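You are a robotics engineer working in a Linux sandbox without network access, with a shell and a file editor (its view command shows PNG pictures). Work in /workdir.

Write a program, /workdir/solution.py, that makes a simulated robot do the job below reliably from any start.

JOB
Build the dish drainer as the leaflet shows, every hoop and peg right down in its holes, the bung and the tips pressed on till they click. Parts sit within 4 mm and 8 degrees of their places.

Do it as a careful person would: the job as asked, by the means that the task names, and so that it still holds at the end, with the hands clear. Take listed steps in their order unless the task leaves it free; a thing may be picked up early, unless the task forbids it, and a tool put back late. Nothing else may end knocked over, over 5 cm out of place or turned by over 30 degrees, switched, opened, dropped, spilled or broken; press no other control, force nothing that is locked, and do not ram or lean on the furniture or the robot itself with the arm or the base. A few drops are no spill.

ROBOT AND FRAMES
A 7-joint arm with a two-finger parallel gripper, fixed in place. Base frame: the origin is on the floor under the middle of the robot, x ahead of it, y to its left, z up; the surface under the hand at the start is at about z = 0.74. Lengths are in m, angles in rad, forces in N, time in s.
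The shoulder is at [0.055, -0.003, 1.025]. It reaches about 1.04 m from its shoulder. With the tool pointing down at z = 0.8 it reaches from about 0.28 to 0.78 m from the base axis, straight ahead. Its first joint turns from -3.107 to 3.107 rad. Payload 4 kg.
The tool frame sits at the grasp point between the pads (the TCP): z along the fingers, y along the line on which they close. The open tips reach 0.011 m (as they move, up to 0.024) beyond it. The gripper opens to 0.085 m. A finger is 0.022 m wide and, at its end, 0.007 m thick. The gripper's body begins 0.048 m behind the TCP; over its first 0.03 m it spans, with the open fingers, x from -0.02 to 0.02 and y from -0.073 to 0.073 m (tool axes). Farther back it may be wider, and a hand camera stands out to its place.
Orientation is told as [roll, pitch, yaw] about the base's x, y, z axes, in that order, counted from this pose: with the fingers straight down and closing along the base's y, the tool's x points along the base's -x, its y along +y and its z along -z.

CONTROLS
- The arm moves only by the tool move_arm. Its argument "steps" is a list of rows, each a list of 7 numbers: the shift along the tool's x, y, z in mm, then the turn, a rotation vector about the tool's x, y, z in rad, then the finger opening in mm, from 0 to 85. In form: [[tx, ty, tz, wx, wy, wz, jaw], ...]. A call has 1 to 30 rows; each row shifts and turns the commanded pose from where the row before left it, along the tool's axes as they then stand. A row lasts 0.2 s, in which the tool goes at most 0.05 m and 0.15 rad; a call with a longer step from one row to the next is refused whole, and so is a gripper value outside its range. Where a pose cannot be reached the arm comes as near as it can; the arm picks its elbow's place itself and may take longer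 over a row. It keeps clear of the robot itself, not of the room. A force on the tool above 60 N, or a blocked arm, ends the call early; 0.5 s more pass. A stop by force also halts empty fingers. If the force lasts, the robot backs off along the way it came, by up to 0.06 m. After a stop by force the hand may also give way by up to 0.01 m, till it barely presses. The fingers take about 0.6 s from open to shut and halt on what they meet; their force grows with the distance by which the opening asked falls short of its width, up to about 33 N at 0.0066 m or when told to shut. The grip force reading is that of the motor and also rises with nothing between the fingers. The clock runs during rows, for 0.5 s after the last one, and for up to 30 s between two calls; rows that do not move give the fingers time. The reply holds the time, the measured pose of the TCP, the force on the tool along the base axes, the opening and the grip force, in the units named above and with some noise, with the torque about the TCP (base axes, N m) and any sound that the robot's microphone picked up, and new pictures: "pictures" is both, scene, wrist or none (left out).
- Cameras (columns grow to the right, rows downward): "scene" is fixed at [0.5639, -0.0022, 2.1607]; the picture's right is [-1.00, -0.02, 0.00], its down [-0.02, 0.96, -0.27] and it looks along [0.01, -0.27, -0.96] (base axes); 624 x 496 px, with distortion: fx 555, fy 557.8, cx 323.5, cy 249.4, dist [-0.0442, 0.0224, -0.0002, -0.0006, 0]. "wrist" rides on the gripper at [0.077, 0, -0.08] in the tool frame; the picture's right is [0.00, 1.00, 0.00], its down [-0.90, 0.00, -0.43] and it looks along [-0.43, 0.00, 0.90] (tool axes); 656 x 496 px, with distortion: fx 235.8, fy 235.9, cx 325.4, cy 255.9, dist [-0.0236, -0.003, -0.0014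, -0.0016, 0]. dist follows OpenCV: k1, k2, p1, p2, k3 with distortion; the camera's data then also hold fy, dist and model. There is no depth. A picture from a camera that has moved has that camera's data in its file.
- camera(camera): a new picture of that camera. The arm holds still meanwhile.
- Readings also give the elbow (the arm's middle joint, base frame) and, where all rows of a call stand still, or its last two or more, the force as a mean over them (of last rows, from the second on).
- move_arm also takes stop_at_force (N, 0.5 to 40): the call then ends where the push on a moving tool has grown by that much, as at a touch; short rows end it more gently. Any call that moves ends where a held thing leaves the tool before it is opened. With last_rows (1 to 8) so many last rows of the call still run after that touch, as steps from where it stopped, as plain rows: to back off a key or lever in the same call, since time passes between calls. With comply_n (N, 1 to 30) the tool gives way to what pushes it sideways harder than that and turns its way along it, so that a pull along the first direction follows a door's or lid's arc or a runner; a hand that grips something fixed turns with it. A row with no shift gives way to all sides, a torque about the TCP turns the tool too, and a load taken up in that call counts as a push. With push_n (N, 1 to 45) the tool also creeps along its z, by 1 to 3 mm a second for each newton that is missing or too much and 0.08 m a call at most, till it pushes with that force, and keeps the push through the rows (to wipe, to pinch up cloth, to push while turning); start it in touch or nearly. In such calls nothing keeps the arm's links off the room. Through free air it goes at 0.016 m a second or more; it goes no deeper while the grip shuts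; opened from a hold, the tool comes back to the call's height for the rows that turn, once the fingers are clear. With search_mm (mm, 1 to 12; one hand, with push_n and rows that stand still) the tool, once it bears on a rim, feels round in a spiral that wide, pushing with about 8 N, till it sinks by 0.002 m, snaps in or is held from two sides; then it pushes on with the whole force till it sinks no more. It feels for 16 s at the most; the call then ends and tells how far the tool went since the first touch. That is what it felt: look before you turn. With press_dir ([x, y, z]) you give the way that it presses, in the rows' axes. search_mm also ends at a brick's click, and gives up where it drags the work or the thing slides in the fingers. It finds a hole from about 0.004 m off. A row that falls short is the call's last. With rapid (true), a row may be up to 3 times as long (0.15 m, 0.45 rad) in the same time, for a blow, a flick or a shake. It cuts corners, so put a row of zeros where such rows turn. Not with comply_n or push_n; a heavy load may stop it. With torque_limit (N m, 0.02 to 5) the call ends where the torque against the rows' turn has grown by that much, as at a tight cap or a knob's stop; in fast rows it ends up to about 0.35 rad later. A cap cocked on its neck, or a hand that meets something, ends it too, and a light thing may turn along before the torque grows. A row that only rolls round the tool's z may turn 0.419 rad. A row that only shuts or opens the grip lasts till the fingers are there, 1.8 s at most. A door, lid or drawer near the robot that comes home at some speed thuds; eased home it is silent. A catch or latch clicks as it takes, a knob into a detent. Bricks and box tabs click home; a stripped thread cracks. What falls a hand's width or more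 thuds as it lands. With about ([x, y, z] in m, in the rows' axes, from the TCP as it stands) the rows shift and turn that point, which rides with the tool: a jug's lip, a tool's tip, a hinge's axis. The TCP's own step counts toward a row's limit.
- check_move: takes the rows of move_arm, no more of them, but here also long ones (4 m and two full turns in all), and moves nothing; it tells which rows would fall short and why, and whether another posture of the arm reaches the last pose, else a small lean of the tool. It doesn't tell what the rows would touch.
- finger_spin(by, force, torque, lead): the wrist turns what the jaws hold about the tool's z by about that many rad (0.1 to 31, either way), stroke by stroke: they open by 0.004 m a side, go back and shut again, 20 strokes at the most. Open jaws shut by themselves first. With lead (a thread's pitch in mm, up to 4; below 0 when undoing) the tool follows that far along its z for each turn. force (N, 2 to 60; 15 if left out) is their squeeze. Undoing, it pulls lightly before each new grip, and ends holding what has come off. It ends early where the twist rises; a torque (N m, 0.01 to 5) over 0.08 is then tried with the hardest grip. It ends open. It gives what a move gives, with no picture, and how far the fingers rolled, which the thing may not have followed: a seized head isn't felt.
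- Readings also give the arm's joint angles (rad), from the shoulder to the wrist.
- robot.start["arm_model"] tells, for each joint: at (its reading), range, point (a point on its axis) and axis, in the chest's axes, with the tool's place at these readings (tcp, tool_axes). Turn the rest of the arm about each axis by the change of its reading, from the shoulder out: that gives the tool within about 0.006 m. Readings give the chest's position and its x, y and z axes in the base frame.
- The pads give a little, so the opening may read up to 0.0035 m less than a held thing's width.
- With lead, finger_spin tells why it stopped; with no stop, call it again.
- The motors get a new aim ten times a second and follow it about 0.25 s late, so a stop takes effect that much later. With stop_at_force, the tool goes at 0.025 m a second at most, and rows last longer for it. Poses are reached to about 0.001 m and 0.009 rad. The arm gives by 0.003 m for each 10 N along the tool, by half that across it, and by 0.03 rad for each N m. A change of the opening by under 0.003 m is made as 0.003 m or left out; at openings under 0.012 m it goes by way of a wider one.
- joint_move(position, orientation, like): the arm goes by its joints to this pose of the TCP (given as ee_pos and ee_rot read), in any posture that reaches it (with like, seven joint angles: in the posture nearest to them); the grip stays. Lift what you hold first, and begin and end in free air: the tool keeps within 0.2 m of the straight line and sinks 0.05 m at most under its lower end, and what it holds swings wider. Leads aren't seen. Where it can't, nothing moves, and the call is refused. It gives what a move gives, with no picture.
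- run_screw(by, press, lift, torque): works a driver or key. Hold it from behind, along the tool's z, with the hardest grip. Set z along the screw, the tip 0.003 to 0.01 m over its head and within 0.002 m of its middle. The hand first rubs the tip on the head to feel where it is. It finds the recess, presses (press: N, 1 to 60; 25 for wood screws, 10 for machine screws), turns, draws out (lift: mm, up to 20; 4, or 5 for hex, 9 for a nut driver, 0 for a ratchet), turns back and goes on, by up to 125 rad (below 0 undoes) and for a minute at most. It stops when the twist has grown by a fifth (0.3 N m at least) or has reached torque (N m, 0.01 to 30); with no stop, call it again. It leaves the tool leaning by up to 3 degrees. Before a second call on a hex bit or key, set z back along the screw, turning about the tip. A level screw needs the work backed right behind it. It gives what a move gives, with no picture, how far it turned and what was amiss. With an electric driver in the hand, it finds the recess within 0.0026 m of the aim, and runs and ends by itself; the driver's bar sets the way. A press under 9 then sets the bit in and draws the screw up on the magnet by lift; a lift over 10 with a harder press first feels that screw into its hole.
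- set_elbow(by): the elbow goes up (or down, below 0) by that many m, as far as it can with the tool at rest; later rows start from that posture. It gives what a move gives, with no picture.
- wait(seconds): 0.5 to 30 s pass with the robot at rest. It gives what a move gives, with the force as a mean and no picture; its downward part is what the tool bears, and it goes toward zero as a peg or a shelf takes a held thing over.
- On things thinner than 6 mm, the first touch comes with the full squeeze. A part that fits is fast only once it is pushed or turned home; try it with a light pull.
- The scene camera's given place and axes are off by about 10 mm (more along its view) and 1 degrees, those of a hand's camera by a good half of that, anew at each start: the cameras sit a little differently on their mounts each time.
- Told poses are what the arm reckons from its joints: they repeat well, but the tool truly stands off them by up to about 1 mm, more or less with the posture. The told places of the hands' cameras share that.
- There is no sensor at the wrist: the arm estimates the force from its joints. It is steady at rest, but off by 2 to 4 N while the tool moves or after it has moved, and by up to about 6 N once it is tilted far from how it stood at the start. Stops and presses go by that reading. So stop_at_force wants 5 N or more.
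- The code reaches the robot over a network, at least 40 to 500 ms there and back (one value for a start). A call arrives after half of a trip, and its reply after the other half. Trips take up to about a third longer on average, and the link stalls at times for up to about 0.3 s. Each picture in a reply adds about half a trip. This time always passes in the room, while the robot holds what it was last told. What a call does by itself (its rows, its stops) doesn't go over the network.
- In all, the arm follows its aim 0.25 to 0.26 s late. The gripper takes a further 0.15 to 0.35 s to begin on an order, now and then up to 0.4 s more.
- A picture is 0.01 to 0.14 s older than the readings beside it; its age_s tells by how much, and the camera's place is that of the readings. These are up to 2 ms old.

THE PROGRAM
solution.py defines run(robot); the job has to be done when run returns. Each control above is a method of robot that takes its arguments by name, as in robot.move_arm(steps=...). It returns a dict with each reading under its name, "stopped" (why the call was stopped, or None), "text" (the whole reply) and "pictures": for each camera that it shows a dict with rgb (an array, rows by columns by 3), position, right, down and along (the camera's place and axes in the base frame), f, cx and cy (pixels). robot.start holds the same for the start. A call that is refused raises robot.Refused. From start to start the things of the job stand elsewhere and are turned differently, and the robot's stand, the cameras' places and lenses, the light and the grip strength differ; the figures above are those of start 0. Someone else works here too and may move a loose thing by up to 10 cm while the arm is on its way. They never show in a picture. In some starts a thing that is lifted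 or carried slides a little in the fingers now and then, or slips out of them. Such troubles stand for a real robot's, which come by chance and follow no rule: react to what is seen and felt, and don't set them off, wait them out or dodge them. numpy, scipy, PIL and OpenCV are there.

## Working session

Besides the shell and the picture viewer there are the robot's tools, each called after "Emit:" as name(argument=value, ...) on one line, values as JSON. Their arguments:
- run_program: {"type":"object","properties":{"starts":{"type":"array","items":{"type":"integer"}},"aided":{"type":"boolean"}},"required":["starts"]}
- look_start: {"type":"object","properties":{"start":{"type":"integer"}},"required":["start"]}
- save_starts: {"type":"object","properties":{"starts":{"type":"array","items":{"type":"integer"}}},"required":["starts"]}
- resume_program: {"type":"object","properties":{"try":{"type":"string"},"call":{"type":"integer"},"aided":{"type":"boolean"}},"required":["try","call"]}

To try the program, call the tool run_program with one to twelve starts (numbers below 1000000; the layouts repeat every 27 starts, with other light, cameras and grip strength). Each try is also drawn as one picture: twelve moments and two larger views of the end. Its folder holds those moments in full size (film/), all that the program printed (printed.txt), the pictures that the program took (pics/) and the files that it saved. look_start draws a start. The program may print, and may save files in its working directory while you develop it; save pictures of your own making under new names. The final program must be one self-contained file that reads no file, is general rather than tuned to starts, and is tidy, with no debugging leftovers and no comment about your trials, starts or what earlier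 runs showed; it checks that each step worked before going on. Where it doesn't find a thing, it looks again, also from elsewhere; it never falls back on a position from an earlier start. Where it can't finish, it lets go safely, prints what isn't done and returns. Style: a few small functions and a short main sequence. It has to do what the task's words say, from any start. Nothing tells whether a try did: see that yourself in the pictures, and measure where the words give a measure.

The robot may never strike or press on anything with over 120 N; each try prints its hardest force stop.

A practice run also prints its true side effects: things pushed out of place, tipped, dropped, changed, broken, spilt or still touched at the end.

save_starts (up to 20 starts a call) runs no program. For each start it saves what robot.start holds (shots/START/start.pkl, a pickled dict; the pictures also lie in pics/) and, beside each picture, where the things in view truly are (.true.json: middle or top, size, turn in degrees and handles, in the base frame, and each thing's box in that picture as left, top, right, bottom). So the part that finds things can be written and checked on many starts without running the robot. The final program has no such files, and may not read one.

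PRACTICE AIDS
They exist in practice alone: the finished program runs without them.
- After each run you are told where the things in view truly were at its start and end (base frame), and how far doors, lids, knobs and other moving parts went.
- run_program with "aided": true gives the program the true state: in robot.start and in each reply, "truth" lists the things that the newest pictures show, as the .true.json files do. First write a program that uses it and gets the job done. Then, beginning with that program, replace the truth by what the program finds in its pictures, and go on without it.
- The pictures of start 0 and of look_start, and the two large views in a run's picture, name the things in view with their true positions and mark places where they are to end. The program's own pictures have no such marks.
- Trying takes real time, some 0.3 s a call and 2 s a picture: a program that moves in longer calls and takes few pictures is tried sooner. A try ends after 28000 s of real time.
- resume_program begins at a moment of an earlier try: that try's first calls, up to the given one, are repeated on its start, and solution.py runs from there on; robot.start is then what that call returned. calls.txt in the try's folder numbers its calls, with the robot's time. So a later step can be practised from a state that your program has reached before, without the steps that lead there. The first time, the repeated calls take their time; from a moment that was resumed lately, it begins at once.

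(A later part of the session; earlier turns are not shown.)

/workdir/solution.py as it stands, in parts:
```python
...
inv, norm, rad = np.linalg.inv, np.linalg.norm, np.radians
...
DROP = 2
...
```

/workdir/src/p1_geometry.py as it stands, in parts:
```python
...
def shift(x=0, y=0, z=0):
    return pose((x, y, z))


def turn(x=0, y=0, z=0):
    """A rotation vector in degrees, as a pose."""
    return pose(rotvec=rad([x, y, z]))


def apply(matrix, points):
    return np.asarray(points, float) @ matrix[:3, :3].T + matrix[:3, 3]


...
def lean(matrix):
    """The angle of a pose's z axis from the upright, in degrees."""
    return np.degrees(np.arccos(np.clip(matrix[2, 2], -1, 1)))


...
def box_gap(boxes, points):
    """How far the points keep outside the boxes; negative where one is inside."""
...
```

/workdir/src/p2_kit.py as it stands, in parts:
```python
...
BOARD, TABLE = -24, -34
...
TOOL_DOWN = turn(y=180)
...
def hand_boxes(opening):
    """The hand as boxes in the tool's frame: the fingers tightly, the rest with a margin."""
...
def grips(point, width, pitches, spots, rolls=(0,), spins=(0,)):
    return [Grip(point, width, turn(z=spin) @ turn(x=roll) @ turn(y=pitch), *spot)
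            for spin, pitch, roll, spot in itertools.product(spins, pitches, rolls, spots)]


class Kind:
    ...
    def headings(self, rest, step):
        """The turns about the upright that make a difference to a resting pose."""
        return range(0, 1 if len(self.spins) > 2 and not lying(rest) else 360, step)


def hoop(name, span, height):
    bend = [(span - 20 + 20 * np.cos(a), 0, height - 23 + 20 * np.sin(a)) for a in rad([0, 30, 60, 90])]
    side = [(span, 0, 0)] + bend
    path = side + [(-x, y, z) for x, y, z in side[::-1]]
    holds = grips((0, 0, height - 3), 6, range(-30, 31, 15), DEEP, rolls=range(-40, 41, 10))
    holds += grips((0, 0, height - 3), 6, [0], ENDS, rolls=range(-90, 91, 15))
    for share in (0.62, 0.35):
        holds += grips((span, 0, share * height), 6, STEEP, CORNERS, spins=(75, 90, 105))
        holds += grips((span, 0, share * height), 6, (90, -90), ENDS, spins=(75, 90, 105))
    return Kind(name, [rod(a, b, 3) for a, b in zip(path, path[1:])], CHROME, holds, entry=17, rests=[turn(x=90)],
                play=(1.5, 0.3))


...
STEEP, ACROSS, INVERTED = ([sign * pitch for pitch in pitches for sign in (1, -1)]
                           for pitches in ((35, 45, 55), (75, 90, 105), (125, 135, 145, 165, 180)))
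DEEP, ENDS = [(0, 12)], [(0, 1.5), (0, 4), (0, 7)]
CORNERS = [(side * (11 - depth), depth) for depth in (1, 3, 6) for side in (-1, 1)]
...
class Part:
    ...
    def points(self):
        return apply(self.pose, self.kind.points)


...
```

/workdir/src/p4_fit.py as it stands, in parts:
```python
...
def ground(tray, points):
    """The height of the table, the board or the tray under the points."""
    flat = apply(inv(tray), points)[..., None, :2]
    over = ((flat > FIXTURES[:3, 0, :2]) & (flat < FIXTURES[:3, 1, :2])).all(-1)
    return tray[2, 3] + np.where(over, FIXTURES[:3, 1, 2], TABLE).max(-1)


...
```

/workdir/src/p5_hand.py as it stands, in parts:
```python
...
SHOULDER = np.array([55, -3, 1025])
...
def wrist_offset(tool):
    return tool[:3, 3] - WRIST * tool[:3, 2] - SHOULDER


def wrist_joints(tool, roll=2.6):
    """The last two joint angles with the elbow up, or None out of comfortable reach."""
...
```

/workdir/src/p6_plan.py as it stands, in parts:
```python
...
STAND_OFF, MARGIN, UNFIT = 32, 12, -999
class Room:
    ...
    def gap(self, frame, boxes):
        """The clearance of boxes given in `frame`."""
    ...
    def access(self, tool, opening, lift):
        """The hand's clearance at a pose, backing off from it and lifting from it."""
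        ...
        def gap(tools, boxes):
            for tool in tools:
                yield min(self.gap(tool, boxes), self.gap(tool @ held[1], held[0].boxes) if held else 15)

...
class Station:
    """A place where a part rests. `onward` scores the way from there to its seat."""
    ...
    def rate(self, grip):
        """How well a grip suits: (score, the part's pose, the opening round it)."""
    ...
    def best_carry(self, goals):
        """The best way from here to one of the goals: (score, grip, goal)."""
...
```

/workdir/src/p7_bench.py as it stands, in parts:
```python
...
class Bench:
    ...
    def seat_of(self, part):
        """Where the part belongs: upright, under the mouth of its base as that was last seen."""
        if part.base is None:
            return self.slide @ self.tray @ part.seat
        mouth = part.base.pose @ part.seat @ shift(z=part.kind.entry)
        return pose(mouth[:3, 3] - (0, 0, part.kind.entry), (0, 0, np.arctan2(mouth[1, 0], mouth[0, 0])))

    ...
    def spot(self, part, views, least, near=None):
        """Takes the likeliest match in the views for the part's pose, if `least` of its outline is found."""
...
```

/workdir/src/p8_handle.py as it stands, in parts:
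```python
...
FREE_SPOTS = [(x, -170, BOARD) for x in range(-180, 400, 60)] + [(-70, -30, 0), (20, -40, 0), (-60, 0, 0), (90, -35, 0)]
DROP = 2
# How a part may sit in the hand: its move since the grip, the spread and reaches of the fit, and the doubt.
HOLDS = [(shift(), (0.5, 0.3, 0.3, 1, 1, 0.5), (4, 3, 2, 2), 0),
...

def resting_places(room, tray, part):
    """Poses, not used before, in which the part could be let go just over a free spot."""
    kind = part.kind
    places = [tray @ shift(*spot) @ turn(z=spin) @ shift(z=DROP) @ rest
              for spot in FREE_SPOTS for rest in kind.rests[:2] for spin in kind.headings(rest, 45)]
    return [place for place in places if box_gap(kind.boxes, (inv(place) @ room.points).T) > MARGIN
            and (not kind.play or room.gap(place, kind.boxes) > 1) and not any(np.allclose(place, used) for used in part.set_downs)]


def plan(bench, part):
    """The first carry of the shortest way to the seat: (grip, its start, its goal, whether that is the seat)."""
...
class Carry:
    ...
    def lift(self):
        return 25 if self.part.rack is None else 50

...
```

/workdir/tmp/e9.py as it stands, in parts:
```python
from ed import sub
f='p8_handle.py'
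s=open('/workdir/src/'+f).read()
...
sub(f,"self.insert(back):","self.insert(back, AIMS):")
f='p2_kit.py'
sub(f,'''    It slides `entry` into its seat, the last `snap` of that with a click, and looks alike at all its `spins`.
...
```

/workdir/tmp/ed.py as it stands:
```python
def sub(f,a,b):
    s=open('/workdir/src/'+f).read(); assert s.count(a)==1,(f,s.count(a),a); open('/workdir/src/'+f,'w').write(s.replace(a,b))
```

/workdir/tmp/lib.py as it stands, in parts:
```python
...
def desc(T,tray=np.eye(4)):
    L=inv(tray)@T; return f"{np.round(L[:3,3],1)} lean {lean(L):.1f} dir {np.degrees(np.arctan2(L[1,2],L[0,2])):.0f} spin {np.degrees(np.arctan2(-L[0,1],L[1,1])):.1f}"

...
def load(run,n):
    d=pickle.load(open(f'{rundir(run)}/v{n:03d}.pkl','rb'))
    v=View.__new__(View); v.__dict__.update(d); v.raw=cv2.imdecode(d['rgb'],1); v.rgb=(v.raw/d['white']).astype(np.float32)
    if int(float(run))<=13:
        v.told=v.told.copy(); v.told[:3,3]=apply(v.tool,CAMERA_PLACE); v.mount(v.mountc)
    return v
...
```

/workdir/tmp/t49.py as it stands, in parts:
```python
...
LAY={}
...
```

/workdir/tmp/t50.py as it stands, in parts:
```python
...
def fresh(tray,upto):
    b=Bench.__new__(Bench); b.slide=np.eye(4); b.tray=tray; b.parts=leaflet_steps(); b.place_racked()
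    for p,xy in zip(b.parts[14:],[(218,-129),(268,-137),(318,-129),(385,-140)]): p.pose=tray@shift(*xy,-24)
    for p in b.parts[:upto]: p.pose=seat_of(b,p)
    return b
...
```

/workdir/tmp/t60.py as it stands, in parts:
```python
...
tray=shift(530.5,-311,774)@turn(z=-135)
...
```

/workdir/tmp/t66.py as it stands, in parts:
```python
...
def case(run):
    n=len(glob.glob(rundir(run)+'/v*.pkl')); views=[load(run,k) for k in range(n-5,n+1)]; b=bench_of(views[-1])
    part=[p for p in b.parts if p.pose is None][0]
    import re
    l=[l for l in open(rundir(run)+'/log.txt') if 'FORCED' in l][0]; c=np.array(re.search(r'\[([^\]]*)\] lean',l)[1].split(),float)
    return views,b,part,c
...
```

View /workdir/tmp/a.png

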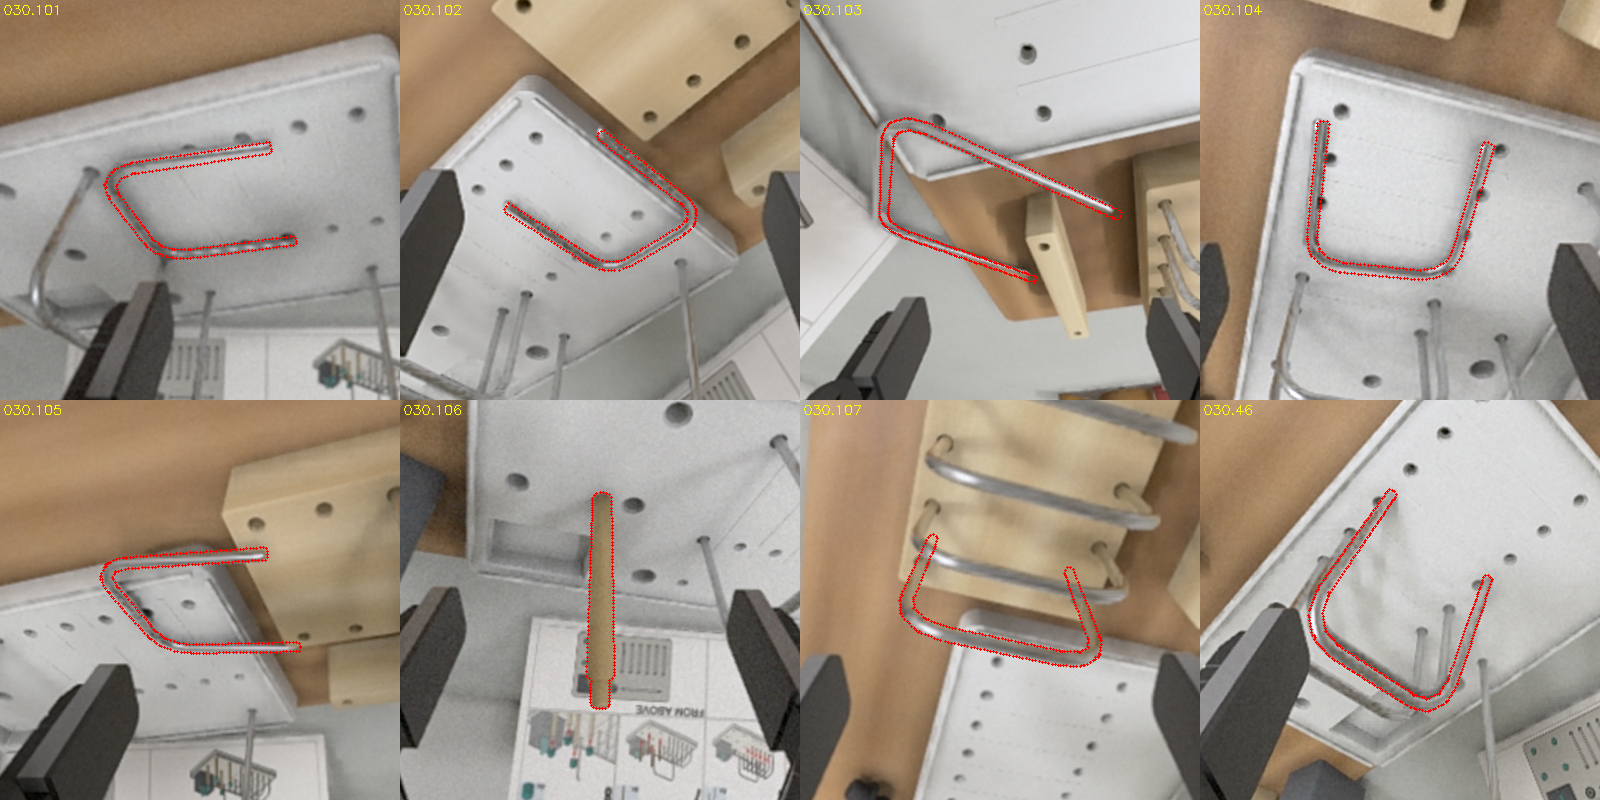

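```bash
cd /workdir/tmp; cat > t72.py <<'EOF'
from t66 import *
def log(*a): pass
P=pickle.load(open('drops30.pkl','rb'))
def gd(g):
    return f"pt{np.round(apply(g.tool,g.spot))} spot{np.round(g.spot,1)} z{np.round(g.tool[:3,2],2)} c{g.cost:.1f}"
for run in sys.argv[1:]:
    run='030.'+run
    views,b,part,c=case(run); part.pose=P[run]; kind=part.kind
    room=b.room(part); here=Station(room,kind,part.pose); seat=Station(room,kind,b.seat_of(part))
    H=[g for g in kind.grips if here.rate(g)[0]>UNFIT]; S=[g for g in kind.grips if seat.rate(g)[0]>UNFIT]
    print(run,len(kind.grips),'here',len(H),'seat',len(S))
    for g in H: print('   H',gd(g),round(here.rate(g)[0],1))
    for g in S:
        if abs(g.tool[2,2])<0.83: print('   S',gd(g),round(seat.rate(g)[0],1))
    places=resting_places(room,b.tray,part); print('  places',len(places))
    n=0
    for place in places:
        st=Station(room,kind,shift(z=-DROP-0.5)@place); sc,g,_=st.best_carry([seat])
        if g: 
            st2=Station(room,kind,place)
            print('     stage',desc(place@shift(*kind.middle),b.tray),round(sc,1),gd(g),'from here',[round(st2.rate(h)[0],1) for h in H])
EOF
python3 t72.py 101 102
```

```text
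030.101 258 here 2 seat 76
   H pt[45.  0. 61.] spot[ 0.   0.  22.6] z[0. 1. 0.] c5.5 2.9
   H pt[45.  0. 35.] spot[ 0.   0.  22.6] z[0. 1. 0.] c5.5 2.1
   S pt[ 0.  0. 96.] spot[ 0.   0.  12.1] z[ 0.5  -0.56 -0.66] c0.0 1.2
   S pt[ 0.  0. 96.] spot[ 0.   0.  12.1] z[ 0.5  -0.43 -0.75] c0.0 1.0
   S pt[ 0.  0. 96.] spot[ 0.   0.  12.1] z[ 0.5  -0.3  -0.81] c0.0 1.6
   S pt[ 0.  0. 96.] spot[ 0.   0.  12.1] z[ 0.5   0.3  -0.81] c0.0 -0.0
   S pt[ 0.  0. 96.] spot[ 0.   0.  12.1] z[ 0.26 -0.62 -0.74] c0.0 1.5
   S pt[ 0.  0. 96.] spot[ 0.   0.  12.1] z[-0.26  0.62 -0.74] c0.0 2.0
   S pt[ 0.  0. 96.] spot[ 0.   0.  12.1] z[-0.5  -0.3  -0.81] c0.0 0.3
   S pt[ 0.  0. 96.] spot[ 0.   0.  12.1] z[-0.5   0.3  -0.81] c0.0 1.8
   S pt[ 0.  0. 96.] spot[ 0.   0.  12.1] z[-0.5   0.43 -0.75] c0.0 1.3
   S pt[ 0.  0. 96.] spot[ 0.   0.  12.1] z[-0.5   0.56 -0.66] c0.0 1.5
   S pt[ 0.  0. 96.] spot[ 0.   0.  22.6] z[ 0.    0.71 -0.71] c3.2 0.3
   S pt[45.  0. 61.] spot[-10.    0.   23.1] z[ 0.15  0.55 -0.82] c6.2 2.7
   S pt[45.  0. 61.] spot[-10.    0.   23.1] z[ 0.    0.57 -0.82] c6.2 2.7
   S pt[45.  0. 61.] spot[-8.   0.  21.1] z[ 0.    0.57 -0.82] c5.2 2.7
   S pt[45.  0. 61.] spot[-5.   0.  18.1] z[ 0.    0.57 -0.82] c3.5 2.7
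   S pt[45.  0. 61.] spot[-10.    0.   23.1] z[ 0.    0.71 -0.71] c6.2 2.3
   S pt[45.  0. 61.] spot[-8.   0.  21.1] z[ 0.    0.71 -0.71] c5.2 2.3
   S pt[45.  0. 61.] spot[-5.   0.  18.1] z[ 0.    0.71 -0.71] c3.5 2.3
   S pt[45.  0. 61.] spot[-10.    0.   23.1] z[-0.15  0.55 -0.82] c6.2 2.7
   S pt[45.  0. 61.] spot[-8.   0.  21.1] z[-0.15  0.55 -0.82] c5.2 2.7
   S pt[45.  0. 61.] spot[-5.   0.  18.1] z[-0.15  0.55 -0.82] c3.5 2.7
   S pt[45.  0. 61.] spot[-10.    0.   23.1] z[-0.18  0.68 -0.71] c6.2 2.3
   S pt[45.  0. 61.] spot[-8.   0.  21.1] z[-0.18  0.68 -0.71] c5.2 2.3
   S pt[45.  0. 61.] spot[-5.   0.  18.1] z[-0.18  0.68 -0.71] c3.5 2.3
   S pt[45.  0. 61.] spot[10.   0.  23.1] z[ 0.21 -0.79 -0.57] c6.2 -0.9
   S pt[45.  0. 35.] spot[-10.    0.   23.1] z[ 0.15  0.55 -0.82] c6.2 2.7
   S pt[45.  0. 35.] spot[-8.   0.  21.1] z[ 0.15  0.55 -0.82] c5.2 2.6
   S pt[45.  0. 35.] spot[-5.   0.  18.1] z[ 0.15  0.55 -0.82] c3.5 2.2
   S pt[45.  0. 35.] spot[10.   0.  23.1] z[ 0.18  0.68 -0.71] c6.2 2.1
   S pt[45.  0. 35.] spot[ 8.   0.  21.1] z[ 0.18  0.68 -0.71] c5.2 2.1
   S pt[45.  0. 35.] spot[ 5.   0.  18.1] z[ 0.18  0.68 -0.71] c3.5 1.5
   S pt[45.  0. 35.] spot[-10.    0.   23.1] z[ 0.    0.57 -0.82] c6.2 2.7
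   S pt[45.  0. 35.] spot[-8.   0.  21.1] z[ 0.    0.57 -0.82] c5.2 2.5
   S pt[45.  0. 35.] spot[-5.   0.  18.1] z[ 0.    0.57 -0.82] c3.5 2.2
   S pt[45.  0. 35.] spot[10.   0.  23.1] z[ 0.    0.71 -0.71] c6.2 2.3
   S pt[45.  0. 35.] spot[ 8.   0.  21.1] z[ 0.    0.71 -0.71] c5.2 2.3
   S pt[45.  0. 35.] spot[ 5.   0.  18.1] z[ 0.    0.71 -0.71] c3.5 1.8
   S pt[45.  0. 35.] spot[-10.    0.   23.1] z[-0.15  0.55 -0.82] c6.2 2.5
   S pt[45.  0. 35.] spot[-8.   0.  21.1] z[-0.15  0.55 -0.82] c5.2 2.5
   S pt[45.  0. 35.] spot[-5.   0.  18.1] z[-0.15  0.55 -0.82] c3.5 2.1
   S pt[45.  0. 35.] spot[10.   0.  23.1] z[-0.18  0.68 -0.71] c6.2 2.3
   S pt[45.  0. 35.] spot[ 8.   0.  21.1] z[-0.18  0.68 -0.71] c5.2 1.5
  places 33
030.102 258 here 6 seat 79
   H pt[45.  0. 61.] spot[ 0.   0.  22.6] z[-0.26 -0.97 -0.  ] c5.5 3.8
   H pt[45.  0. 61.] spot[ 0.   0.  20.1] z[-0.26 -0.97 -0.  ] c4.2 2.8
   H pt[45.  0. 61.] spot[ 0.   0.  22.6] z[-0. -1. -0.] c5.5 2.6
   H pt[45.  0. 35.] spot[ 0.   0.  22.6] z[-0.26 -0.97 -0.  ] c5.5 2.4
   H pt[45.  0. 35.] spot[ 0.   0.  20.1] z[-0.26 -0.97 -0.  ] c4.2 2.3
   H pt[45.  0. 35.] spot[ 0.   0.  22.6] z[-0. -1. -0.] c5.5 3.0
   S pt[ 0.  0. 96.] spot[ 0.   0.  12.1] z[ 0.5  -0.56 -0.66] c0.0 1.3
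   S pt[ 0.  0. 96.] spot[ 0.   0.  12.1] z[ 0.5  -0.43 -0.75] c0.0 1.0
   S pt[ 0.  0. 96.] spot[ 0.   0.  12.1] z[ 0.5  -0.3  -0.81] c0.0 1.6
   S pt[ 0.  0. 96.] spot[ 0.   0.  12.1] z[ 0.5   0.3  -0.81] c0.0 0.2
   S pt[ 0.  0. 96.] spot[ 0.   0.  12.1] z[ 0.26 -0.62 -0.74] c0.0 1.6
   S pt[ 0.  0. 96.] spot[ 0.   0.  12.1] z[ 0.   -0.64 -0.77] c0.0 1.9
   S pt[ 0.  0. 96.] spot[ 0.   0.  12.1] z[-0.26  0.62 -0.74] c0.0 2.0
   S pt[ 0.  0. 96.] spot[ 0.   0.  12.1] z[-0.5  -0.3  -0.81] c0.0 0.3
   S pt[ 0.  0. 96.] spot[ 0.   0.  12.1] z[-0.5   0.3  -0.81] c0.0 1.8
   S pt[ 0.  0. 96.] spot[ 0.   0.  12.1] z[-0.5   0.43 -0.75] c0.0 1.1
   S pt[ 0.  0. 96.] spot[ 0.   0.  12.1] z[-0.5   0.56 -0.66] c0.0 1.4
   S pt[ 0.  0. 96.] spot[ 0.   0.  22.6] z[ 0.   -0.71 -0.71] c3.2 1.8
   S pt[ 0.  0. 96.] spot[ 0.   0.  20.1] z[ 0.   -0.71 -0.71] c2.0 1.8
   S pt[ 0.  0. 96.] spot[ 0.   0.  17.1] z[ 0.   -0.71 -0.71] c0.5 1.8
   S pt[ 0.  0. 96.] spot[ 0.   0.  22.6] z[ 0.    0.71 -0.71] c3.2 2.4
   S pt[ 0.  0. 96.] spot[ 0.   0.  20.1] z[ 0.    0.71 -0.71] c2.0 1.7
   S pt[45.  0. 61.] spot[-10.    0.   23.1] z[ 0.15  0.55 -0.82] c6.2 2.8
   S pt[45.  0. 61.] spot[-10.    0.   23.1] z[ 0.18  0.68 -0.71] c6.2 2.4
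   S pt[45.  0. 61.] spot[-8.   0.  21.1] z[ 0.18  0.68 -0.71] c5.2 2.4
   S pt[45.  0. 61.] spot[-10.    0.   23.1] z[ 0.    0.57 -0.82] c6.2 2.7
   S pt[45.  0. 61.] spot[-8.   0.  21.1] z[ 0.    0.57 -0.82] c5.2 2.7
   S pt[45.  0. 61.] spot[-5.   0.  18.1] z[ 0.    0.57 -0.82] c3.5 2.7
   S pt[45.  0. 61.] spot[-10.    0.   23.1] z[ 0.    0.71 -0.71] c6.2 2.4
   S pt[45.  0. 61.] spot[-8.   0.  21.1] z[ 0.    0.71 -0.71] c5.2 2.4
   S pt[45.  0. 61.] spot[-5.   0.  18.1] z[ 0.    0.71 -0.71] c3.5 2.4
   S pt[45.  0. 61.] spot[-10.    0.   23.1] z[-0.15  0.55 -0.82] c6.2 2.7
   S pt[45.  0. 61.] spot[-8.   0.  21.1] z[-0.15  0.55 -0.82] c5.2 2.7
   S pt[45.  0. 61.] spot[-5.   0.  18.1] z[-0.15  0.55 -0.82] c3.5 2.7
   S pt[45.  0. 61.] spot[-10.    0.   23.1] z[-0.18  0.68 -0.71] c6.2 2.3
   S pt[45.  0. 61.] spot[-8.   0.  21.1] z[-0.18  0.68 -0.71] c5.2 2.4
   S pt[45.  0. 61.] spot[-5.   0.  18.1] z[-0.18  0.68 -0.71] c3.5 2.4
   S pt[45.  0. 35.] spot[-10.    0.   23.1] z[ 0.15  0.55 -0.82] c6.2 2.8
   S pt[45.  0. 35.] spot[-8.   0.  21.1] z[ 0.15  0.55 -0.82] c5.2 2.4
   S pt[45.  0. 35.] spot[-5.   0.  18.1] z[ 0.15  0.55 -0.82] c3.5 2.1
   S pt[45.  0. 35.] spot[10.   0.  23.1] z[ 0.18  0.68 -0.71] c6.2 0.7
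   S pt[45.  0. 35.] spot[-10.    0.   23.1] z[ 0.    0.57 -0.82] c6.2 2.7
   S pt[45.  0. 35.] spot[-8.   0.  21.1] z[ 0.    0.57 -0.82] c5.2 2.6
   S pt[45.  0. 35.] spot[-5.   0.  18.1] z[ 0.    0.57 -0.82] c3.5 2.1
   S pt[45.  0. 35.] spot[10.   0.  23.1] z[ 0.    0.71 -0.71] c6.2 0.5
   S pt[45.  0. 35.] spot[-10.    0.   23.1] z[-0.15  0.55 -0.82] c6.2 2.5
   S pt[45.  0. 35.] spot[-8.   0.  21.1] z[-0.15  0.55 -0.82] c5.2 2.3
   S pt[45.  0. 35.] spot[-5.   0.  18.1] z[-0.15  0.55 -0.82] c3.5 2.0
   S pt[45.  0. 35.] spot[10.   0.  23.1] z[-0.18  0.68 -0.71] c6.2 0.4
  places 20
```

```bash
cd /workdir/tmp; cat > t73.py <<'EOF'
from t66 import *
from collections import Counter
def log(*a): pass
P=pickle.load(open('drops30.pkl','rb'))
def gd(g):
    return f"pt{np.round(apply(g.tool,g.spot))} spot{np.round(g.spot,1)} z{np.round(g.tool[:3,2],2)} x{np.round(g.tool[:3,0],2)} c{g.cost:.1f}"
def why(st,g):
    out=[]
    for like in st.likes:
        tool=like@g.tool
        if tool[2,2]>=-0.53: out.append('att'); continue
        if not wrist_joints(tool): out.append('reach%d'%norm(wrist_offset(tool)) if not 285<norm(wrist_offset(tool))<716 else 'joint'); continue
        a=st.room.access(tool,g.width+8,45)
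        if a==UNFIT: out.append('way'); continue
        bx=hand_boxes(g.width+8); gaps=[st.room.gap(tool@shift(z=1),bx[i:i+1]) for i in range(len(bx))]
        out.append(f'gap{a:.1f}@{np.argmin(gaps)}')
    return out
run='030.'+sys.argv[1]
views,b,part,c=case(run); part.pose=P[run]; kind=part.kind
room=b.room(part); here=Station(room,kind,part.pose); seat=Station(room,kind,b.seat_of(part))
print(desc(b.seat_of(part),b.tray))
G=[g for g in kind.grips if abs(apply(g.tool,g.spot)[2]-61)<1 and abs(g.tool[0,2])<0.01 and abs(g.spot[0])==10]
for g in G: print(gd(g),'seat',why(seat,g),'here',why(here,g))
EOF
python3 t73.py 101; python3 t73.py 102
```

```text
[-25. -30. -17.] lean 0.0 dir 0 spin 90.0
pt[45.  0. 61.] spot[10.   0.  23.1] z[-0.   -0.57 -0.82] x[-0.   -0.82  0.57] c6.2 seat ['way', 'gap-11.4@2'] here ['gap-25.8@13', 'att']
pt[45.  0. 61.] spot[-10.    0.   23.1] z[ 0.    0.57 -0.82] x[-0.   -0.82 -0.57] c6.2 seat ['gap-11.4@2', 'gap15.0@0'] here ['att', 'gap-5.8@8']
pt[45.  0. 61.] spot[10.   0.  23.1] z[-0.   -0.71 -0.71] x[-0.   -0.71  0.71] c6.2 seat ['reach729', 'gap-9.5@2'] here ['gap-2.9@8', 'att']
pt[45.  0. 61.] spot[-10.    0.   23.1] z[ 0.    0.71 -0.71] x[-0.   -0.71 -0.71] c6.2 seat ['gap-9.5@2', 'gap14.1@13'] here ['att', 'gap-14.3@8']
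pt[45.  0. 61.] spot[10.   0.  23.1] z[-0.   -0.82 -0.57] x[-0.   -0.57  0.82] c6.2 seat ['reach747', 'gap-3.5@2'] here ['gap-1.0@8', 'att']
pt[45.  0. 61.] spot[-10.    0.   23.1] z[ 0.    0.82 -0.57] x[-0.   -0.57 -0.82] c6.2 seat ['gap-2.6@2', 'gap-2.6@13'] here ['att', 'gap-17.1@8']
[-55. -30. -17.] lean 0.0 dir 0 spin 90.0
pt[45.  0. 61.] spot[10.   0.  23.1] z[-0.   -0.57 -0.82] x[-0.   -0.82  0.57] c6.2 seat ['gap-18.5@9', 'gap-11.4@2'] here ['reach883', 'att']
pt[45.  0. 61.] spot[-10.    0.   23.1] z[ 0.    0.57 -0.82] x[-0.   -0.82 -0.57] c6.2 seat ['gap-11.4@2', 'gap15.0@0'] here ['att', 'reach868']
pt[45.  0. 61.] spot[10.   0.  23.1] z[-0.   -0.71 -0.71] x[-0.   -0.71  0.71] c6.2 seat ['gap-18.7@9', 'gap-9.9@3'] here ['reach844', 'att']
pt[45.  0. 61.] spot[-10.    0.   23.1] z[ 0.    0.71 -0.71] x[-0.   -0.71 -0.71] c6.2 seat ['gap-9.9@3', 'gap5.5@13'] here ['att', 'reach828']
pt[45.  0. 61.] spot[10.   0.  23.1] z[-0.   -0.82 -0.57] x[-0.   -0.57  0.82] c6.2 seat ['gap-17.4@9', 'gap-10.0@3'] here ['reach801', 'att']
pt[45.  0. 61.] spot[-10.    0.   23.1] z[ 0.    0.82 -0.57] x[-0.   -0.57 -0.82] c6.2 seat ['gap-2.6@3', 'gap-11.7@13'] here ['att', 'reach784']
```

```bash
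cd /workdir/tmp; cat >> t73.py <<'EOF'
G=[g for g in G if g.spot[0]<0][:2]
for place in resting_places(room,b.tray,part):
    st=Station(room,kind,shift(z=-DROP-0.5)@place)
    print(desc(place@shift(*kind.middle),b.tray),[why(st,g) for g in G])
EOF
python3 t73.py 101 | tail -33
```

```text
[-180. -170.  -19.] lean 90.0 dir -45 spin 45.0 [['att', 'reach257'], ['att', 'reach284']]
[-180. -170.  -19.] lean 90.0 dir -135 spin -45.0 [['att', 'gap-19.3@4'], ['att', 'gap-21.2@4']]
[-120. -170.  -19.] lean 90.0 dir -90 spin 0.0 [['att', 'joint'], ['att', 'joint']]
[-120. -170.  -19.] lean 90.0 dir -0 spin 90.0 [['att', 'joint'], ['att', 'joint']]
[-120. -170.  -19.] lean 90.0 dir 45 spin 135.0 [['att', 'joint'], ['att', 'joint']]
[-120. -170.  -19.] lean 90.0 dir 90 spin 180.0 [['att', 'reach756'], ['att', 'reach716']]
[-120. -170.  -19.] lean 90.0 dir 135 spin -135.0 [['att', 'reach780'], ['att', 'reach740']]
[-120. -170.  -19.] lean 90.0 dir 180 spin -90.0 [['att', 'gap-28.1@11'], ['att', 'gap-8.7@12']]
[ -60. -170.  -19.] lean 90.0 dir -90 spin 0.0 [['att', 'reach264'], ['att', 'reach284']]
[ -60. -170.  -19.] lean 90.0 dir -0 spin 90.0 [['att', 'joint'], ['att', 'joint']]
[ -60. -170.  -19.] lean 90.0 dir 45 spin 135.0 [['att', 'joint'], ['att', 'joint']]
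[ -60. -170.  -19.] lean 90.0 dir 90 spin 180.0 [['att', 'reach747'], ['att', 'joint']]
[ -60. -170.  -19.] lean 90.0 dir 135 spin -135.0 [['att', 'reach754'], ['att', 'joint']]
[ -60. -170.  -19.] lean 90.0 dir 180 spin -90.0 [['att', 'gap-8.5@11'], ['att', 'gap-2.4@6']]
[   0. -170.  -19.] lean 90.0 dir -90 spin 0.0 [['att', 'reach228'], ['att', 'reach251']]
[   0. -170.  -19.] lean 90.0 dir -0 spin 90.0 [['att', 'joint'], ['att', 'joint']]
[   0. -170.  -19.] lean 90.0 dir 45 spin 135.0 [['att', 'joint'], ['att', 'joint']]
[   0. -170.  -19.] lean 90.0 dir 90 spin 180.0 [['att', 'reach742'], ['att', 'joint']]
[   0. -170.  -19.] lean 90.0 dir 135 spin -135.0 [['att', 'reach732'], ['att', 'joint']]
[   0. -170.  -19.] lean 90.0 dir 180 spin -90.0 [['att', 'gap-8.5@6'], ['att', 'gap-2.4@6']]
[ 240. -170.  -19.] lean 90.0 dir -135 spin -45.0 [['att', 'joint'], ['att', 'joint']]
[-70. -30.   5.] lean 90.0 dir -90 spin 0.0 [['att', 'joint'], ['att', 'joint']]
[-70. -30.   5.] lean 90.0 dir -0 spin 90.0 [['att', 'gap-20.4@8'], ['att', 'gap-19.5@9']]
[-70. -30.   5.] lean 90.0 dir 90 spin 180.0 [['att', 'reach885'], ['att', 'reach845']]
[-70. -30.   5.] lean 90.0 dir 180 spin -90.0 [['att', 'reach772'], ['att', 'reach750']]
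[-60.   0.   5.] lean 90.0 dir -90 spin 0.0 [['att', 'joint'], ['att', 'joint']]
[-60.   0.   5.] lean 90.0 dir -0 spin 90.0 [['att', 'gap-9.9@7'], ['att', 'gap-18.4@8']]
[-60.   0.   5.] lean 90.0 dir 90 spin 180.0 [['att', 'reach914'], ['att', 'reach874']]
[-60.   0.   5.] lean 90.0 dir 180 spin -90.0 [['att', 'reach792'], ['att', 'reach771']]
[ 90. -35.   5.] lean 90.0 dir -90 spin 0.0 [['att', 'joint'], ['att', 'joint']]
[ 90. -35.   5.] lean 90.0 dir -0 spin 90.0 [['att', 'gap-3.1@12'], ['att', 'gap-25.2@12']]
[ 90. -35.   5.] lean 90.0 dir 90 spin 180.0 [['att', 'reach877'], ['att', 'reach837']]
[ 90. -35.   5.] lean 90.0 dir 180 spin -90.0 [['att', 'gap-22.7@10'], ['att', 'gap-24.0@10']]
```

```bash
cd /workdir/tmp; cat t49.py | head -20; cat t50.py | head -50; python3 - <<'EOF'
import pickle,numpy as np
np.set_printoptions(precision=3,suppress=True)
s=pickle.load(open('/workdir/shots/0/start.pkl','rb')) if __import__('os').path.exists('/workdir/shots/0/start.pkl') else None
print(s['arm_model'] if s else __import__('os').listdir('/workdir/shots'))
EOF
```

```text
from lib import *
import json,re,os
def tray_of(things):
    P=np.array([t['centre'] for t in things if t['name']=='glass peg'])*1000
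    yaw=[t['yaw'] for t in things if t['name']=='plate hoop'][0]
    R=turn(z=yaw); o=P.mean(0)-apply(R,(292,-54,0)); return shift(o[0],o[1],774)@R
LAY={}
for s in range(27):
    th=json.load(open(f'/workdir/shots/{s}/pics/000_scene.true.json'))['things']
    tr=tray_of(th); LAY[s]=(tr,th)
if __name__=='__main__':
  for s,(tr,th) in LAY.items():
    out=[f"{t['name'][-3:]}({apply(inv(tr),np.multiply(t['centre'],1000))[0]:.0f},{apply(inv(tr),np.multiply(t['centre'],1000))[1]:.0f}"+(f" y{(t['yaw']+135+90)%180-90:.0f}" if 'cup' in t['name'] else '')+")" for t in th if t['name'] in('cutlery cup','peg tip') or 'bung' in t['name']]
    print(s,tr[:2,3].round(),*out)
    for d in sorted(glob.glob(f'/workdir/runs/0[12]*_start{s}'))[-3:]:
        if not os.path.exists(d+'/log.txt'): continue
        L=[l for l in open(d+'/log.txt') if 'identify' in l]
        if not L: continue
        seen=[]
        for l in L:
from t49 import *
from multiprocessing import Pool
def fresh(tray,upto):
    b=Bench.__new__(Bench); b.slide=np.eye(4); b.tray=tray; b.parts=leaflet_steps(); b.place_racked()
    for p,xy in zip(b.parts[14:],[(218,-129),(268,-137),(318,-129),(385,-140)]): p.pose=tray@shift(*xy,-24)
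    for p in b.parts[:upto]: p.pose=seat_of(b,p)
    return b
P=SLANTS+STEEP
VAR={'now':lambda:grips((0,0,76),54,P,DEEP)+grips((0,0,76),76,P,DEEP,spin=90),
 'high':lambda:[g for z,sp in((76,DEEP),(83,[(0,8)])) for g in grips((0,0,z),54,P,sp)+grips((0,0,z),76,P,sp,spin=90)],
 'off':lambda:[g for z,sp,o in((76,DEEP,0),(82,[(0,9)],0),(82,[(0,9)],1),(82,[(0,9)],-1)) for g in grips((20*o,0,z),54,P,sp)+grips((0,12*o,z),76,P,sp,spin=90)]}
def job(a):
    var,seed,moved=a; r=np.random.default_rng(seed)
    CUP.grips=[g for g in VAR[var]() if box_gap(hand_boxes(g.width + 3), apply(inv(g.tool), CUP.points)) > 0.9]
    tray=LAY[int(r.integers(27))][0]; b=fresh(tray,1); p=b.parts[1]; p.pose=tray@shift(250,50,-24); room=b.room(p)
    while True:
        xy=r.uniform((225,-10),(285,120))
        if moved: a_=r.uniform(0,7); xy=xy+r.uniform(30,100)*np.array([np.cos(a_),np.sin(a_)])
        p.pose=tray@shift(*xy,-24)@turn(z=r.uniform(0,180))
        if xy[1]<120 and box_gap(CUP.boxes,(inv(p.pose)@room.points).T)>10 and xy[0]>200 and room.gap(shift(z=3)@p.pose,CUP.boxes)>2: break
    try: g,h,goal,seats=plan(b,p); return 'seat' if seats else 'stage'
    except Trouble: return f'FAIL {tray[:2,3].round()} {desc(p.pose,tray)}'
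if __name__=='__main__':
  for var in VAR:
    for moved in (0,1):
        t=time.time(); R=Pool(2).map(job,[(var,s,moved) for s in range(150)])
        F=[r for r in R if r[0]=='F']; print(var,moved,len(F),R.count('stage'),f'{time.time()-t:.0f}s')
        if var=='off': print(*F[:12],sep='\n')
{'at': [-1.06133, 0.37926, 0.03491, 1.45281, -0.01344, 1.30847, -2.04465], 'range': [[-3.05433, 3.05433], [-2.19911, 2.19911], [-3.05433, 3.05433], [0.03491, 2.53073], [-3.05433, 3.05433], [-2.04204, 2.04204], [-3.05433, 3.05433]], 'point': [[0.06, 0.0, -0.1284], [0.0553, -0.0026, 0.0], [0.0877, -0.0737, 0.1954], [0.1314, -0.1388, 0.3908], [0.2289, -0.3151, 0.3369], [0.2757, -0.4061, 0.3096], [0.276, -0.4062, 0.1421]], 'axis': [[0.0, 0.0, 1.0], [0.873, 0.4877, 0.0], [-0.1805, 0.3232, -0.929], [0.8883, 0.4591, -0.0129], [-0.4406, 0.8598, 0.258], [0.89, 0.456, 0.0001], [-0.0007, 0.0011, 1.0]], 'slides': [False, False, False, False, False, False, False], 'tcp': [0.2761, -0.4063, 0.0001], 'tool_axes': [[-1.0, 0.0003, -0.0007], [0.0003, 1.0, -0.0011], [0.0007, -0.0011, -1.0]]}
```

```bash
cd /workdir/tmp; python3 - <<'EOF'
from ed import sub
sub('p2_kit.py',"""        holds += grips((span, 0, share * height), 6, STEEP, CORNERS, spins=(75, 90, 105))
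        holds += grips((span, 0, share * height), 6, (90, -90), ENDS, spins=(75, 90, 105))
""","""        holds += grips((span, 0, share * height), 6, STEEP, CORNERS, spins=(75, 90, 105, 255, 270, 285))
        holds += grips((span, 0, share * height), 6, (90, -90), ENDS, spins=(75, 90, 105, 255, 270, 285))
""")
EOF
cat > t74.py <<'EOF'
from t50 import *
from collections import Counter
def job(a):
    lay,i=a; tray=LAY[lay][0]; b=fresh(tray,i); p=b.parts[i]; kind=p.kind; room=b.room(p)
    seat=Station(room,kind,b.seat_of(p)); out=[]
    for x in range(-200,460,40):
        for y in (-200,-170,-50,-20,10,50,90):
            for h in range(0,360,30):
                T=tray@shift(x,y)@turn(z=h)@kind.rests[0]
                fl=ground(tray,apply(T,kind.points))-tray[2,3]
                if np.ptp(fl)>11 or ground(tray,apply(T,kind.middle))-tray[2,3]!=fl.max(): continue
                T=shift(z=fl.max())@T
                up=shift(z=2)@T
                if box_gap(kind.boxes,(inv(up)@room.points).T)<6 or room.gap(up,kind.boxes)<1: continue
                sc,g,_=Station(room,kind,shift(z=-.5)@T).best_carry([seat])
                if g: out.append((x,y,h,round(sc,1),int(lean(g.tool@TOOL_DOWN))))
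    return a,out
if __name__=='__main__':
    d={s:norm(LAY[s][0][:2,3]-SHOULDER[:2]) for s in LAY}; o=sorted(d,key=d.get); print([(s,int(d[s])) for s in o])
    for a,out in Pool(2).imap(job,[(l,i) for l in (o[0],o[13],o[-1]) for i in (3,4,6,9,10,2)]):
        print(a,int(d[a[0]]),len(out),sorted(out,key=lambda r:-r[3])[:8],flush=True)
EOF
time python3 t74.py
```

```text
[(2, 529), (9, 533), (17, 533), (1, 543), (24, 543), (6, 579), (4, 579), (19, 579), (21, 579), (16, 579), (3, 579), (23, 579), (8, 583), (11, 583), (26, 584), (12, 592), (13, 592), (15, 592), (10, 629), (25, 629), (14, 633), (20, 633), (0, 679), (7, 679), (18, 679), (22, 679), (5, 679)]
(2, 3) 529 6 [(360, -200, 0, np.float64(-2.1), 34), (360, -170, 0, np.float64(-2.1), 34), (360, 90, 0, np.float64(-2.2), 35), (400, 50, 0, np.float64(-2.2), 35), (360, 50, 0, np.float64(-2.4), 35), (400, -200, 60, np.float64(-2.5), 34)]
(2, 4) 529 69 [(400, -200, 0, np.float64(0.6), 34), (400, -170, 0, np.float64(0.6), 34), (400, -170, 30, np.float64(0.5), 45), (400, -200, 30, np.float64(0.4), 45), (400, 90, 30, np.float64(-1.3), 45), (400, -170, 60, np.float64(-1.4), 54), (-200, -200, 300, np.float64(-1.6), 34), (-160, -200, 300, np.float64(-1.6), 34)]
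(2, 6) 529 36 [(400, 90, 30, np.float64(-1.5), 45), (120, -200, 60, np.float64(-1.6), 34), (160, -200, 60, np.float64(-1.6), 34), (200, -200, 60, np.float64(-1.6), 34), (360, -200, 60, np.float64(-1.6), 34), (400, -200, 30, np.float64(-1.7), 45), (400, -170, 30, np.float64(-1.7), 45), (280, -200, 30, np.float64(-1.8), 45)]
(2, 9) 529 98 [(400, -200, 0, np.float64(0.6), 34), (400, -170, 0, np.float64(0.6), 34), (400, -200, 30, np.float64(0.4), 44), (400, -170, 30, np.float64(0.3), 54), (400, -170, 60, np.float64(-1.4), 54), (400, 90, 30, np.float64(-1.4), 45), (-200, -200, 300, np.float64(-1.6), 34), (-160, -200, 300, np.float64(-1.6), 34)]
(2, 10) 529 157 [(360, -200, 0, np.float64(2.5), 55), (400, -200, 60, np.float64(1.7), 54), (400, -50, 60, np.float64(1.7), 55), (400, 90, 0, np.float64(1.7), 55), (400, -50, 30, np.float64(1.5), 55), (400, -200, 330, np.float64(1.3), 55), (400, 50, 0, np.float64(1.2), 55), (400, -20, 30, np.float64(1.1), 55)]
(2, 2) 529 171 [(400, -200, 330, np.float64(3.0), 54), (320, -200, 270, np.float64(1.5), 34), (360, -200, 300, np.float64(1.3), 34), (-200, -200, 240, np.float64(0.5), 44), (-160, -200, 240, np.float64(0.5), 44), (120, -200, 300, np.float64(0.5), 44), (160, -200, 300, np.float64(0.5), 44), (200, -200, 300, np.float64(0.5), 44)]
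(11, 3) 583 35 [(-160, -200, 330, np.float64(0.1), 34), (-120, -200, 270, np.float64(-0.2), 54), (-80, -200, 270, np.float64(-0.3), 54), (-40, -200, 270, np.float64(-0.3), 54), (0, -200, 270, np.float64(-0.3), 54), (40, -200, 270, np.float64(-0.3), 54), (80, -200, 270, np.float64(-0.4), 54), (120, -200, 270, np.float64(-0.4), 54)]
(11, 4) 583 137 [(400, -200, 0, np.float64(0.7), 34), (-200, -200, 300, np.float64(-1.5), 34), (-160, -200, 300, np.float64(-1.5), 34), (-120, -200, 300, np.float64(-1.5), 34), (360, -200, 60, np.float64(-1.5), 34), (-80, -200, 300, np.float64(-1.6), 34), (-40, -200, 300, np.float64(-1.6), 34), (0, -200, 300, np.float64(-1.6), 34)]
(11, 6) 583 62 [(360, -200, 60, np.float64(-1.5), 34), (160, -200, 60, np.float64(-1.6), 34), (200, -200, 60, np.float64(-1.6), 34), (120, -200, 60, np.float64(-1.7), 34), (160, -200, 90, np.float64(-1.7), 54), (200, -200, 90, np.float64(-1.7), 54), (240, -200, 90, np.float64(-1.7), 54), (280, -200, 90, np.float64(-1.7), 54)]
(11, 9) 583 39 [(360, -200, 60, np.float64(-1.5), 34), (160, -200, 60, np.float64(-1.6), 34), (200, -200, 60, np.float64(-1.6), 34), (120, -200, 60, np.float64(-1.7), 34), (160, -200, 90, np.float64(-1.7), 54), (200, -200, 90, np.float64(-1.7), 54), (240, -200, 90, np.float64(-1.7), 54), (280, -200, 90, np.float64(-1.7), 54)]
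(11, 10) 583 158 [(400, -200, 60, np.float64(1.7), 54), (400, -50, 60, np.float64(1.6), 54), (400, -50, 30, np.float64(1.5), 55), (400, -20, 30, np.float64(1.5), 55), (360, -200, 0, np.float64(1.1), 54), (-80, -170, 330, np.float64(0.5), 34), (240, -200, 30, np.float64(0.5), 34), (400, -200, 270, np.float64(0.5), 54)]
(11, 2) 583 179 [(400, -200, 330, np.float64(3.1), 54), (360, -200, 300, np.float64(1.3), 34), (-80, -200, 240, np.float64(0.6), 44), (-40, -200, 240, np.float64(0.6), 54), (200, -200, 300, np.float64(0.6), 44), (240, -200, 300, np.float64(0.6), 44), (-160, -200, 240, np.float64(0.5), 44), (-120, -200, 240, np.float64(0.5), 44)]
(5, 3) 679 53 [(320, -200, 30, np.float64(0.4), 34), (-160, -200, 330, np.float64(0.3), 34), (400, -200, 30, np.float64(0.3), 34), (-120, -200, 270, np.float64(-0.2), 54), (-80, -200, 270, np.float64(-0.2), 54), (-40, -200, 270, np.float64(-0.2), 54), (0, -200, 270, np.float64(-0.2), 54), (40, -200, 270, np.float64(-0.2), 54)]
(5, 4) 679 139 [(400, -200, 0, np.float64(0.7), 34), (400, -170, 0, np.float64(0.7), 34), (400, -200, 30, np.float64(0.4), 45), (400, -170, 30, np.float64(0.4), 45), (-200, -200, 300, np.float64(-1.4), 34), (-160, -200, 300, np.float64(-1.4), 34), (-120, -200, 300, np.float64(-1.4), 34), (160, -200, 60, np.float64(-1.4), 34)]
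(5, 6) 679 70 [(200, -200, 60, np.float64(-1.4), 34), (120, -200, 60, np.float64(-1.5), 34), (160, -200, 60, np.float64(-1.5), 34), (360, -200, 60, np.float64(-1.5), 34), (-40, -200, 90, np.float64(-1.6), 54), (0, -200, 60, np.float64(-1.6), 34), (40, -200, 60, np.float64(-1.6), 34), (-200, -200, 90, np.float64(-1.7), 54)]
(5, 9) 679 28 [(200, -200, 60, np.float64(-1.4), 34), (120, -200, 60, np.float64(-1.5), 34), (160, -200, 60, np.float64(-1.5), 34), (360, -200, 60, np.float64(-1.5), 34), (0, -200, 60, np.float64(-1.6), 34), (40, -200, 60, np.float64(-1.6), 34), (-120, -200, 90, np.float64(-1.7), 54), (-80, -200, 90, np.float64(-1.7), 54)]
(5, 10) 679 176 [(360, -200, 0, np.float64(2.5), 54), (400, -200, 60, np.float64(1.7), 54), (400, -200, 330, np.float64(1.3), 55), (400, -50, 60, np.float64(1.1), 55), (400, 90, 0, np.float64(1.0), 45), (400, -200, 240, np.float64(0.8), 45), (400, -200, 270, np.float64(0.8), 54), (-80, -200, 330, np.float64(0.7), 34)]
(5, 2) 679 0 []
real	2m34.455s
user	4m12.157s
sys	0m6.937s
```

```bash
cd /workdir/tmp; python3 - <<'EOF'
from ed import sub
sub('p8_handle.py','''def resting_places(room, tray, part):
    """Poses, not used before, in which the part could be let go just over a free spot."""
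    kind = part.kind
    places = [tray @ shift(*spot) @ turn(z=spin) @ shift(z=DROP) @ rest
              for spot in FREE_SPOTS for rest in kind.rests[:2] for spin in kind.headings(rest, 45)]
    return [place for place in places if box_gap(kind.boxes, (inv(place) @ room.points).T) > MARGIN
            and (not kind.play or room.gap(place, kind.boxes) > 1) and not any(np.allclose(place, used) for used in part.set_downs)]
''','''def steady(tray, points):
    """Whether a part keeps off higher ground and, if it juts out over an edge, does not tip."""
    steps = ground(tray, points) - ground(tray, points.mean(0))
    borne = cv2.convexHull(points[steps >= 0, :2].astype(np.float32))
    return steps.max() <= 0 and (steps.min() == 0 or cv2.pointPolygonTest(borne, points.mean(0)[:2], True) > 8)


def resting_places(room, tray, part):
    """Poses, not used before, in which the part could be let go just over a free spot."""
    kind = part.kind
    places = [tray @ shift(*spot) @ turn(z=spin) @ shift(z=DROP) @ rest for spot in FREE_SPOTS + EDGE_SPOTS * bool(kind.play)
              for rest in kind.rests[:2] for spin in kind.headings(rest, 30)]
    return [place for place in places if box_gap(kind.boxes, (inv(place) @ room.points).T) > MARGIN
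            and steady(tray, apply(place, kind.points)) and not any(np.allclose(place, used) for used in part.set_downs)]
''')
sub('p8_handle.py','''DROP = 2
''','''EDGE_SPOTS = [(x, -198, BOARD) for x in range(-180, 400, 70)]
DROP = 2
''')
sub('p8_handle.py',"return 25 if self.part.rack is None else 50","return 25 if self.part.rack is None else max(50, self.part.kind.entry + 12)")
EOF
cat > t75.py <<'EOF'
from t66 import *
from multiprocessing import Pool
def log(*a): pass
P=pickle.load(open('drops30.pkl','rb'))
def job(run):
    views,b,part,c=case(run); part.pose=P[run]; kind=part.kind; out=[run]
    for step in range(3):
        t=time.time()
        try: g,here,goal,seats=plan(b,part)
        except Trouble as e: out.append(f'    {e} {time.time()-t:.0f}s'); break
        A,B=here.rate(g),goal.rate(g)
        out.append(' '.join(map(str,('    ','seat' if seats else 'stage',np.round(apply(g.tool,g.spot)),np.round(g.spot,1),'cost',round(g.cost,1),'pick',desc(A[1]@g.tool@TOOL_DOWN,b.tray),'| put',desc(B[1]@g.tool@TOOL_DOWN,b.tray),f'{time.time()-t:.0f}s'))))
        if seats: break
        part.pose=shift(z=-DROP)@B[1]
    return out
for out in Pool(2).imap(job,P): print(*out,sep='\n')
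EOF
time python3 t75.py
```

```text
030.101
     stage [45.  0. 61.] [ 0.   0.  22.6] cost 5.5 pick [-37.5 -73.1  27.9] lean 2.8 dir 121 spin -5.9 | put [  17.8 -242.9    3.6] lean 0.0 dir 113 spin -30.0 5s
     seat [45.  0. 61.] [ 8.   0.  21.1] cost 5.2 pick [  22.6 -245.7    0.9] lean 35.0 dir -30 spin 150.0 | put [-46.9 -75.   49.9] lean 55.0 dir 180 spin 180.0 1s
030.102
     stage [45.  0. 35.] [ 0.   0.  22.6] cost 5.5 pick [-179.5  -18.4   32.6] lean 4.0 dir 28 spin -90.2 | put [ -63.6 -207.6    3.6] lean 0.0 dir -106 spin 60.0 5s
     seat [ 0.  0. 96.] [ 0.   0.  22.6] cost 3.2 pick [-141.2 -252.1   -5. ] lean 45.0 dir -120 spin 150.0 | put [-71. -30.  95.] lean 45.0 dir 180 spin -90.0 1s
030.103
    there is no way to grip it 0s
030.104
     stage [45.  0. 61.] [ 0.   0.  22.6] cost 5.5 pick [-76.6 -76.   28.2] lean 2.2 dir 113 spin 6.2 | put [  17.8 -242.9    3.6] lean 0.0 dir 113 spin -30.0 5s
     seat [45.  0. 61.] [ 8.   0.  21.1] cost 5.2 pick [  26.4 -253.4   -3. ] lean 56.4 dir -40 spin 150.0 | put [-73.  -79.8  57.1] lean 35.0 dir -165 spin -165.0 1s
030.105
     seat [45.  0. 61.] [ 5.   0.  18.1] cost 3.5 pick [-142.7 -130.1   30.9] lean 41.9 dir -18 spin 174.2 | put [-42.1 -79.6  50.7] lean 55.0 dir -165 spin -165.0 1s
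030.106
     seat [ 0.  0. 98.] [ 0.   0.  12.1] cost 0.0 pick [ 86.5  -6.6 110.3] lean 0.1 dir -93 spin -98.8 | put [65.  -5.  93.1] lean 0.0 dir 90 spin -90.0 0s
030.107
     seat [ 0.  0. 96.] [ 0.   0.  12.1] cost 0.0 pick [-211.3  -90.3   87.4] lean 0.2 dir -105 spin -89.8 | put [  5.  -30.   91.1] lean 0.0 dir 90 spin -90.0 0s
030.46
     seat [ 0.  0. 96.] [ 0.   0.  17.1] cost 0.5 pick [-19.7 -28.4 101.3] lean 2.1 dir 149 spin -91.4 | put [-63.5 -30.   93.8] lean 30.0 dir 180 spin -90.0 1s
real	0m14.241s
user	0m21.386s
sys	0m0.582s
```

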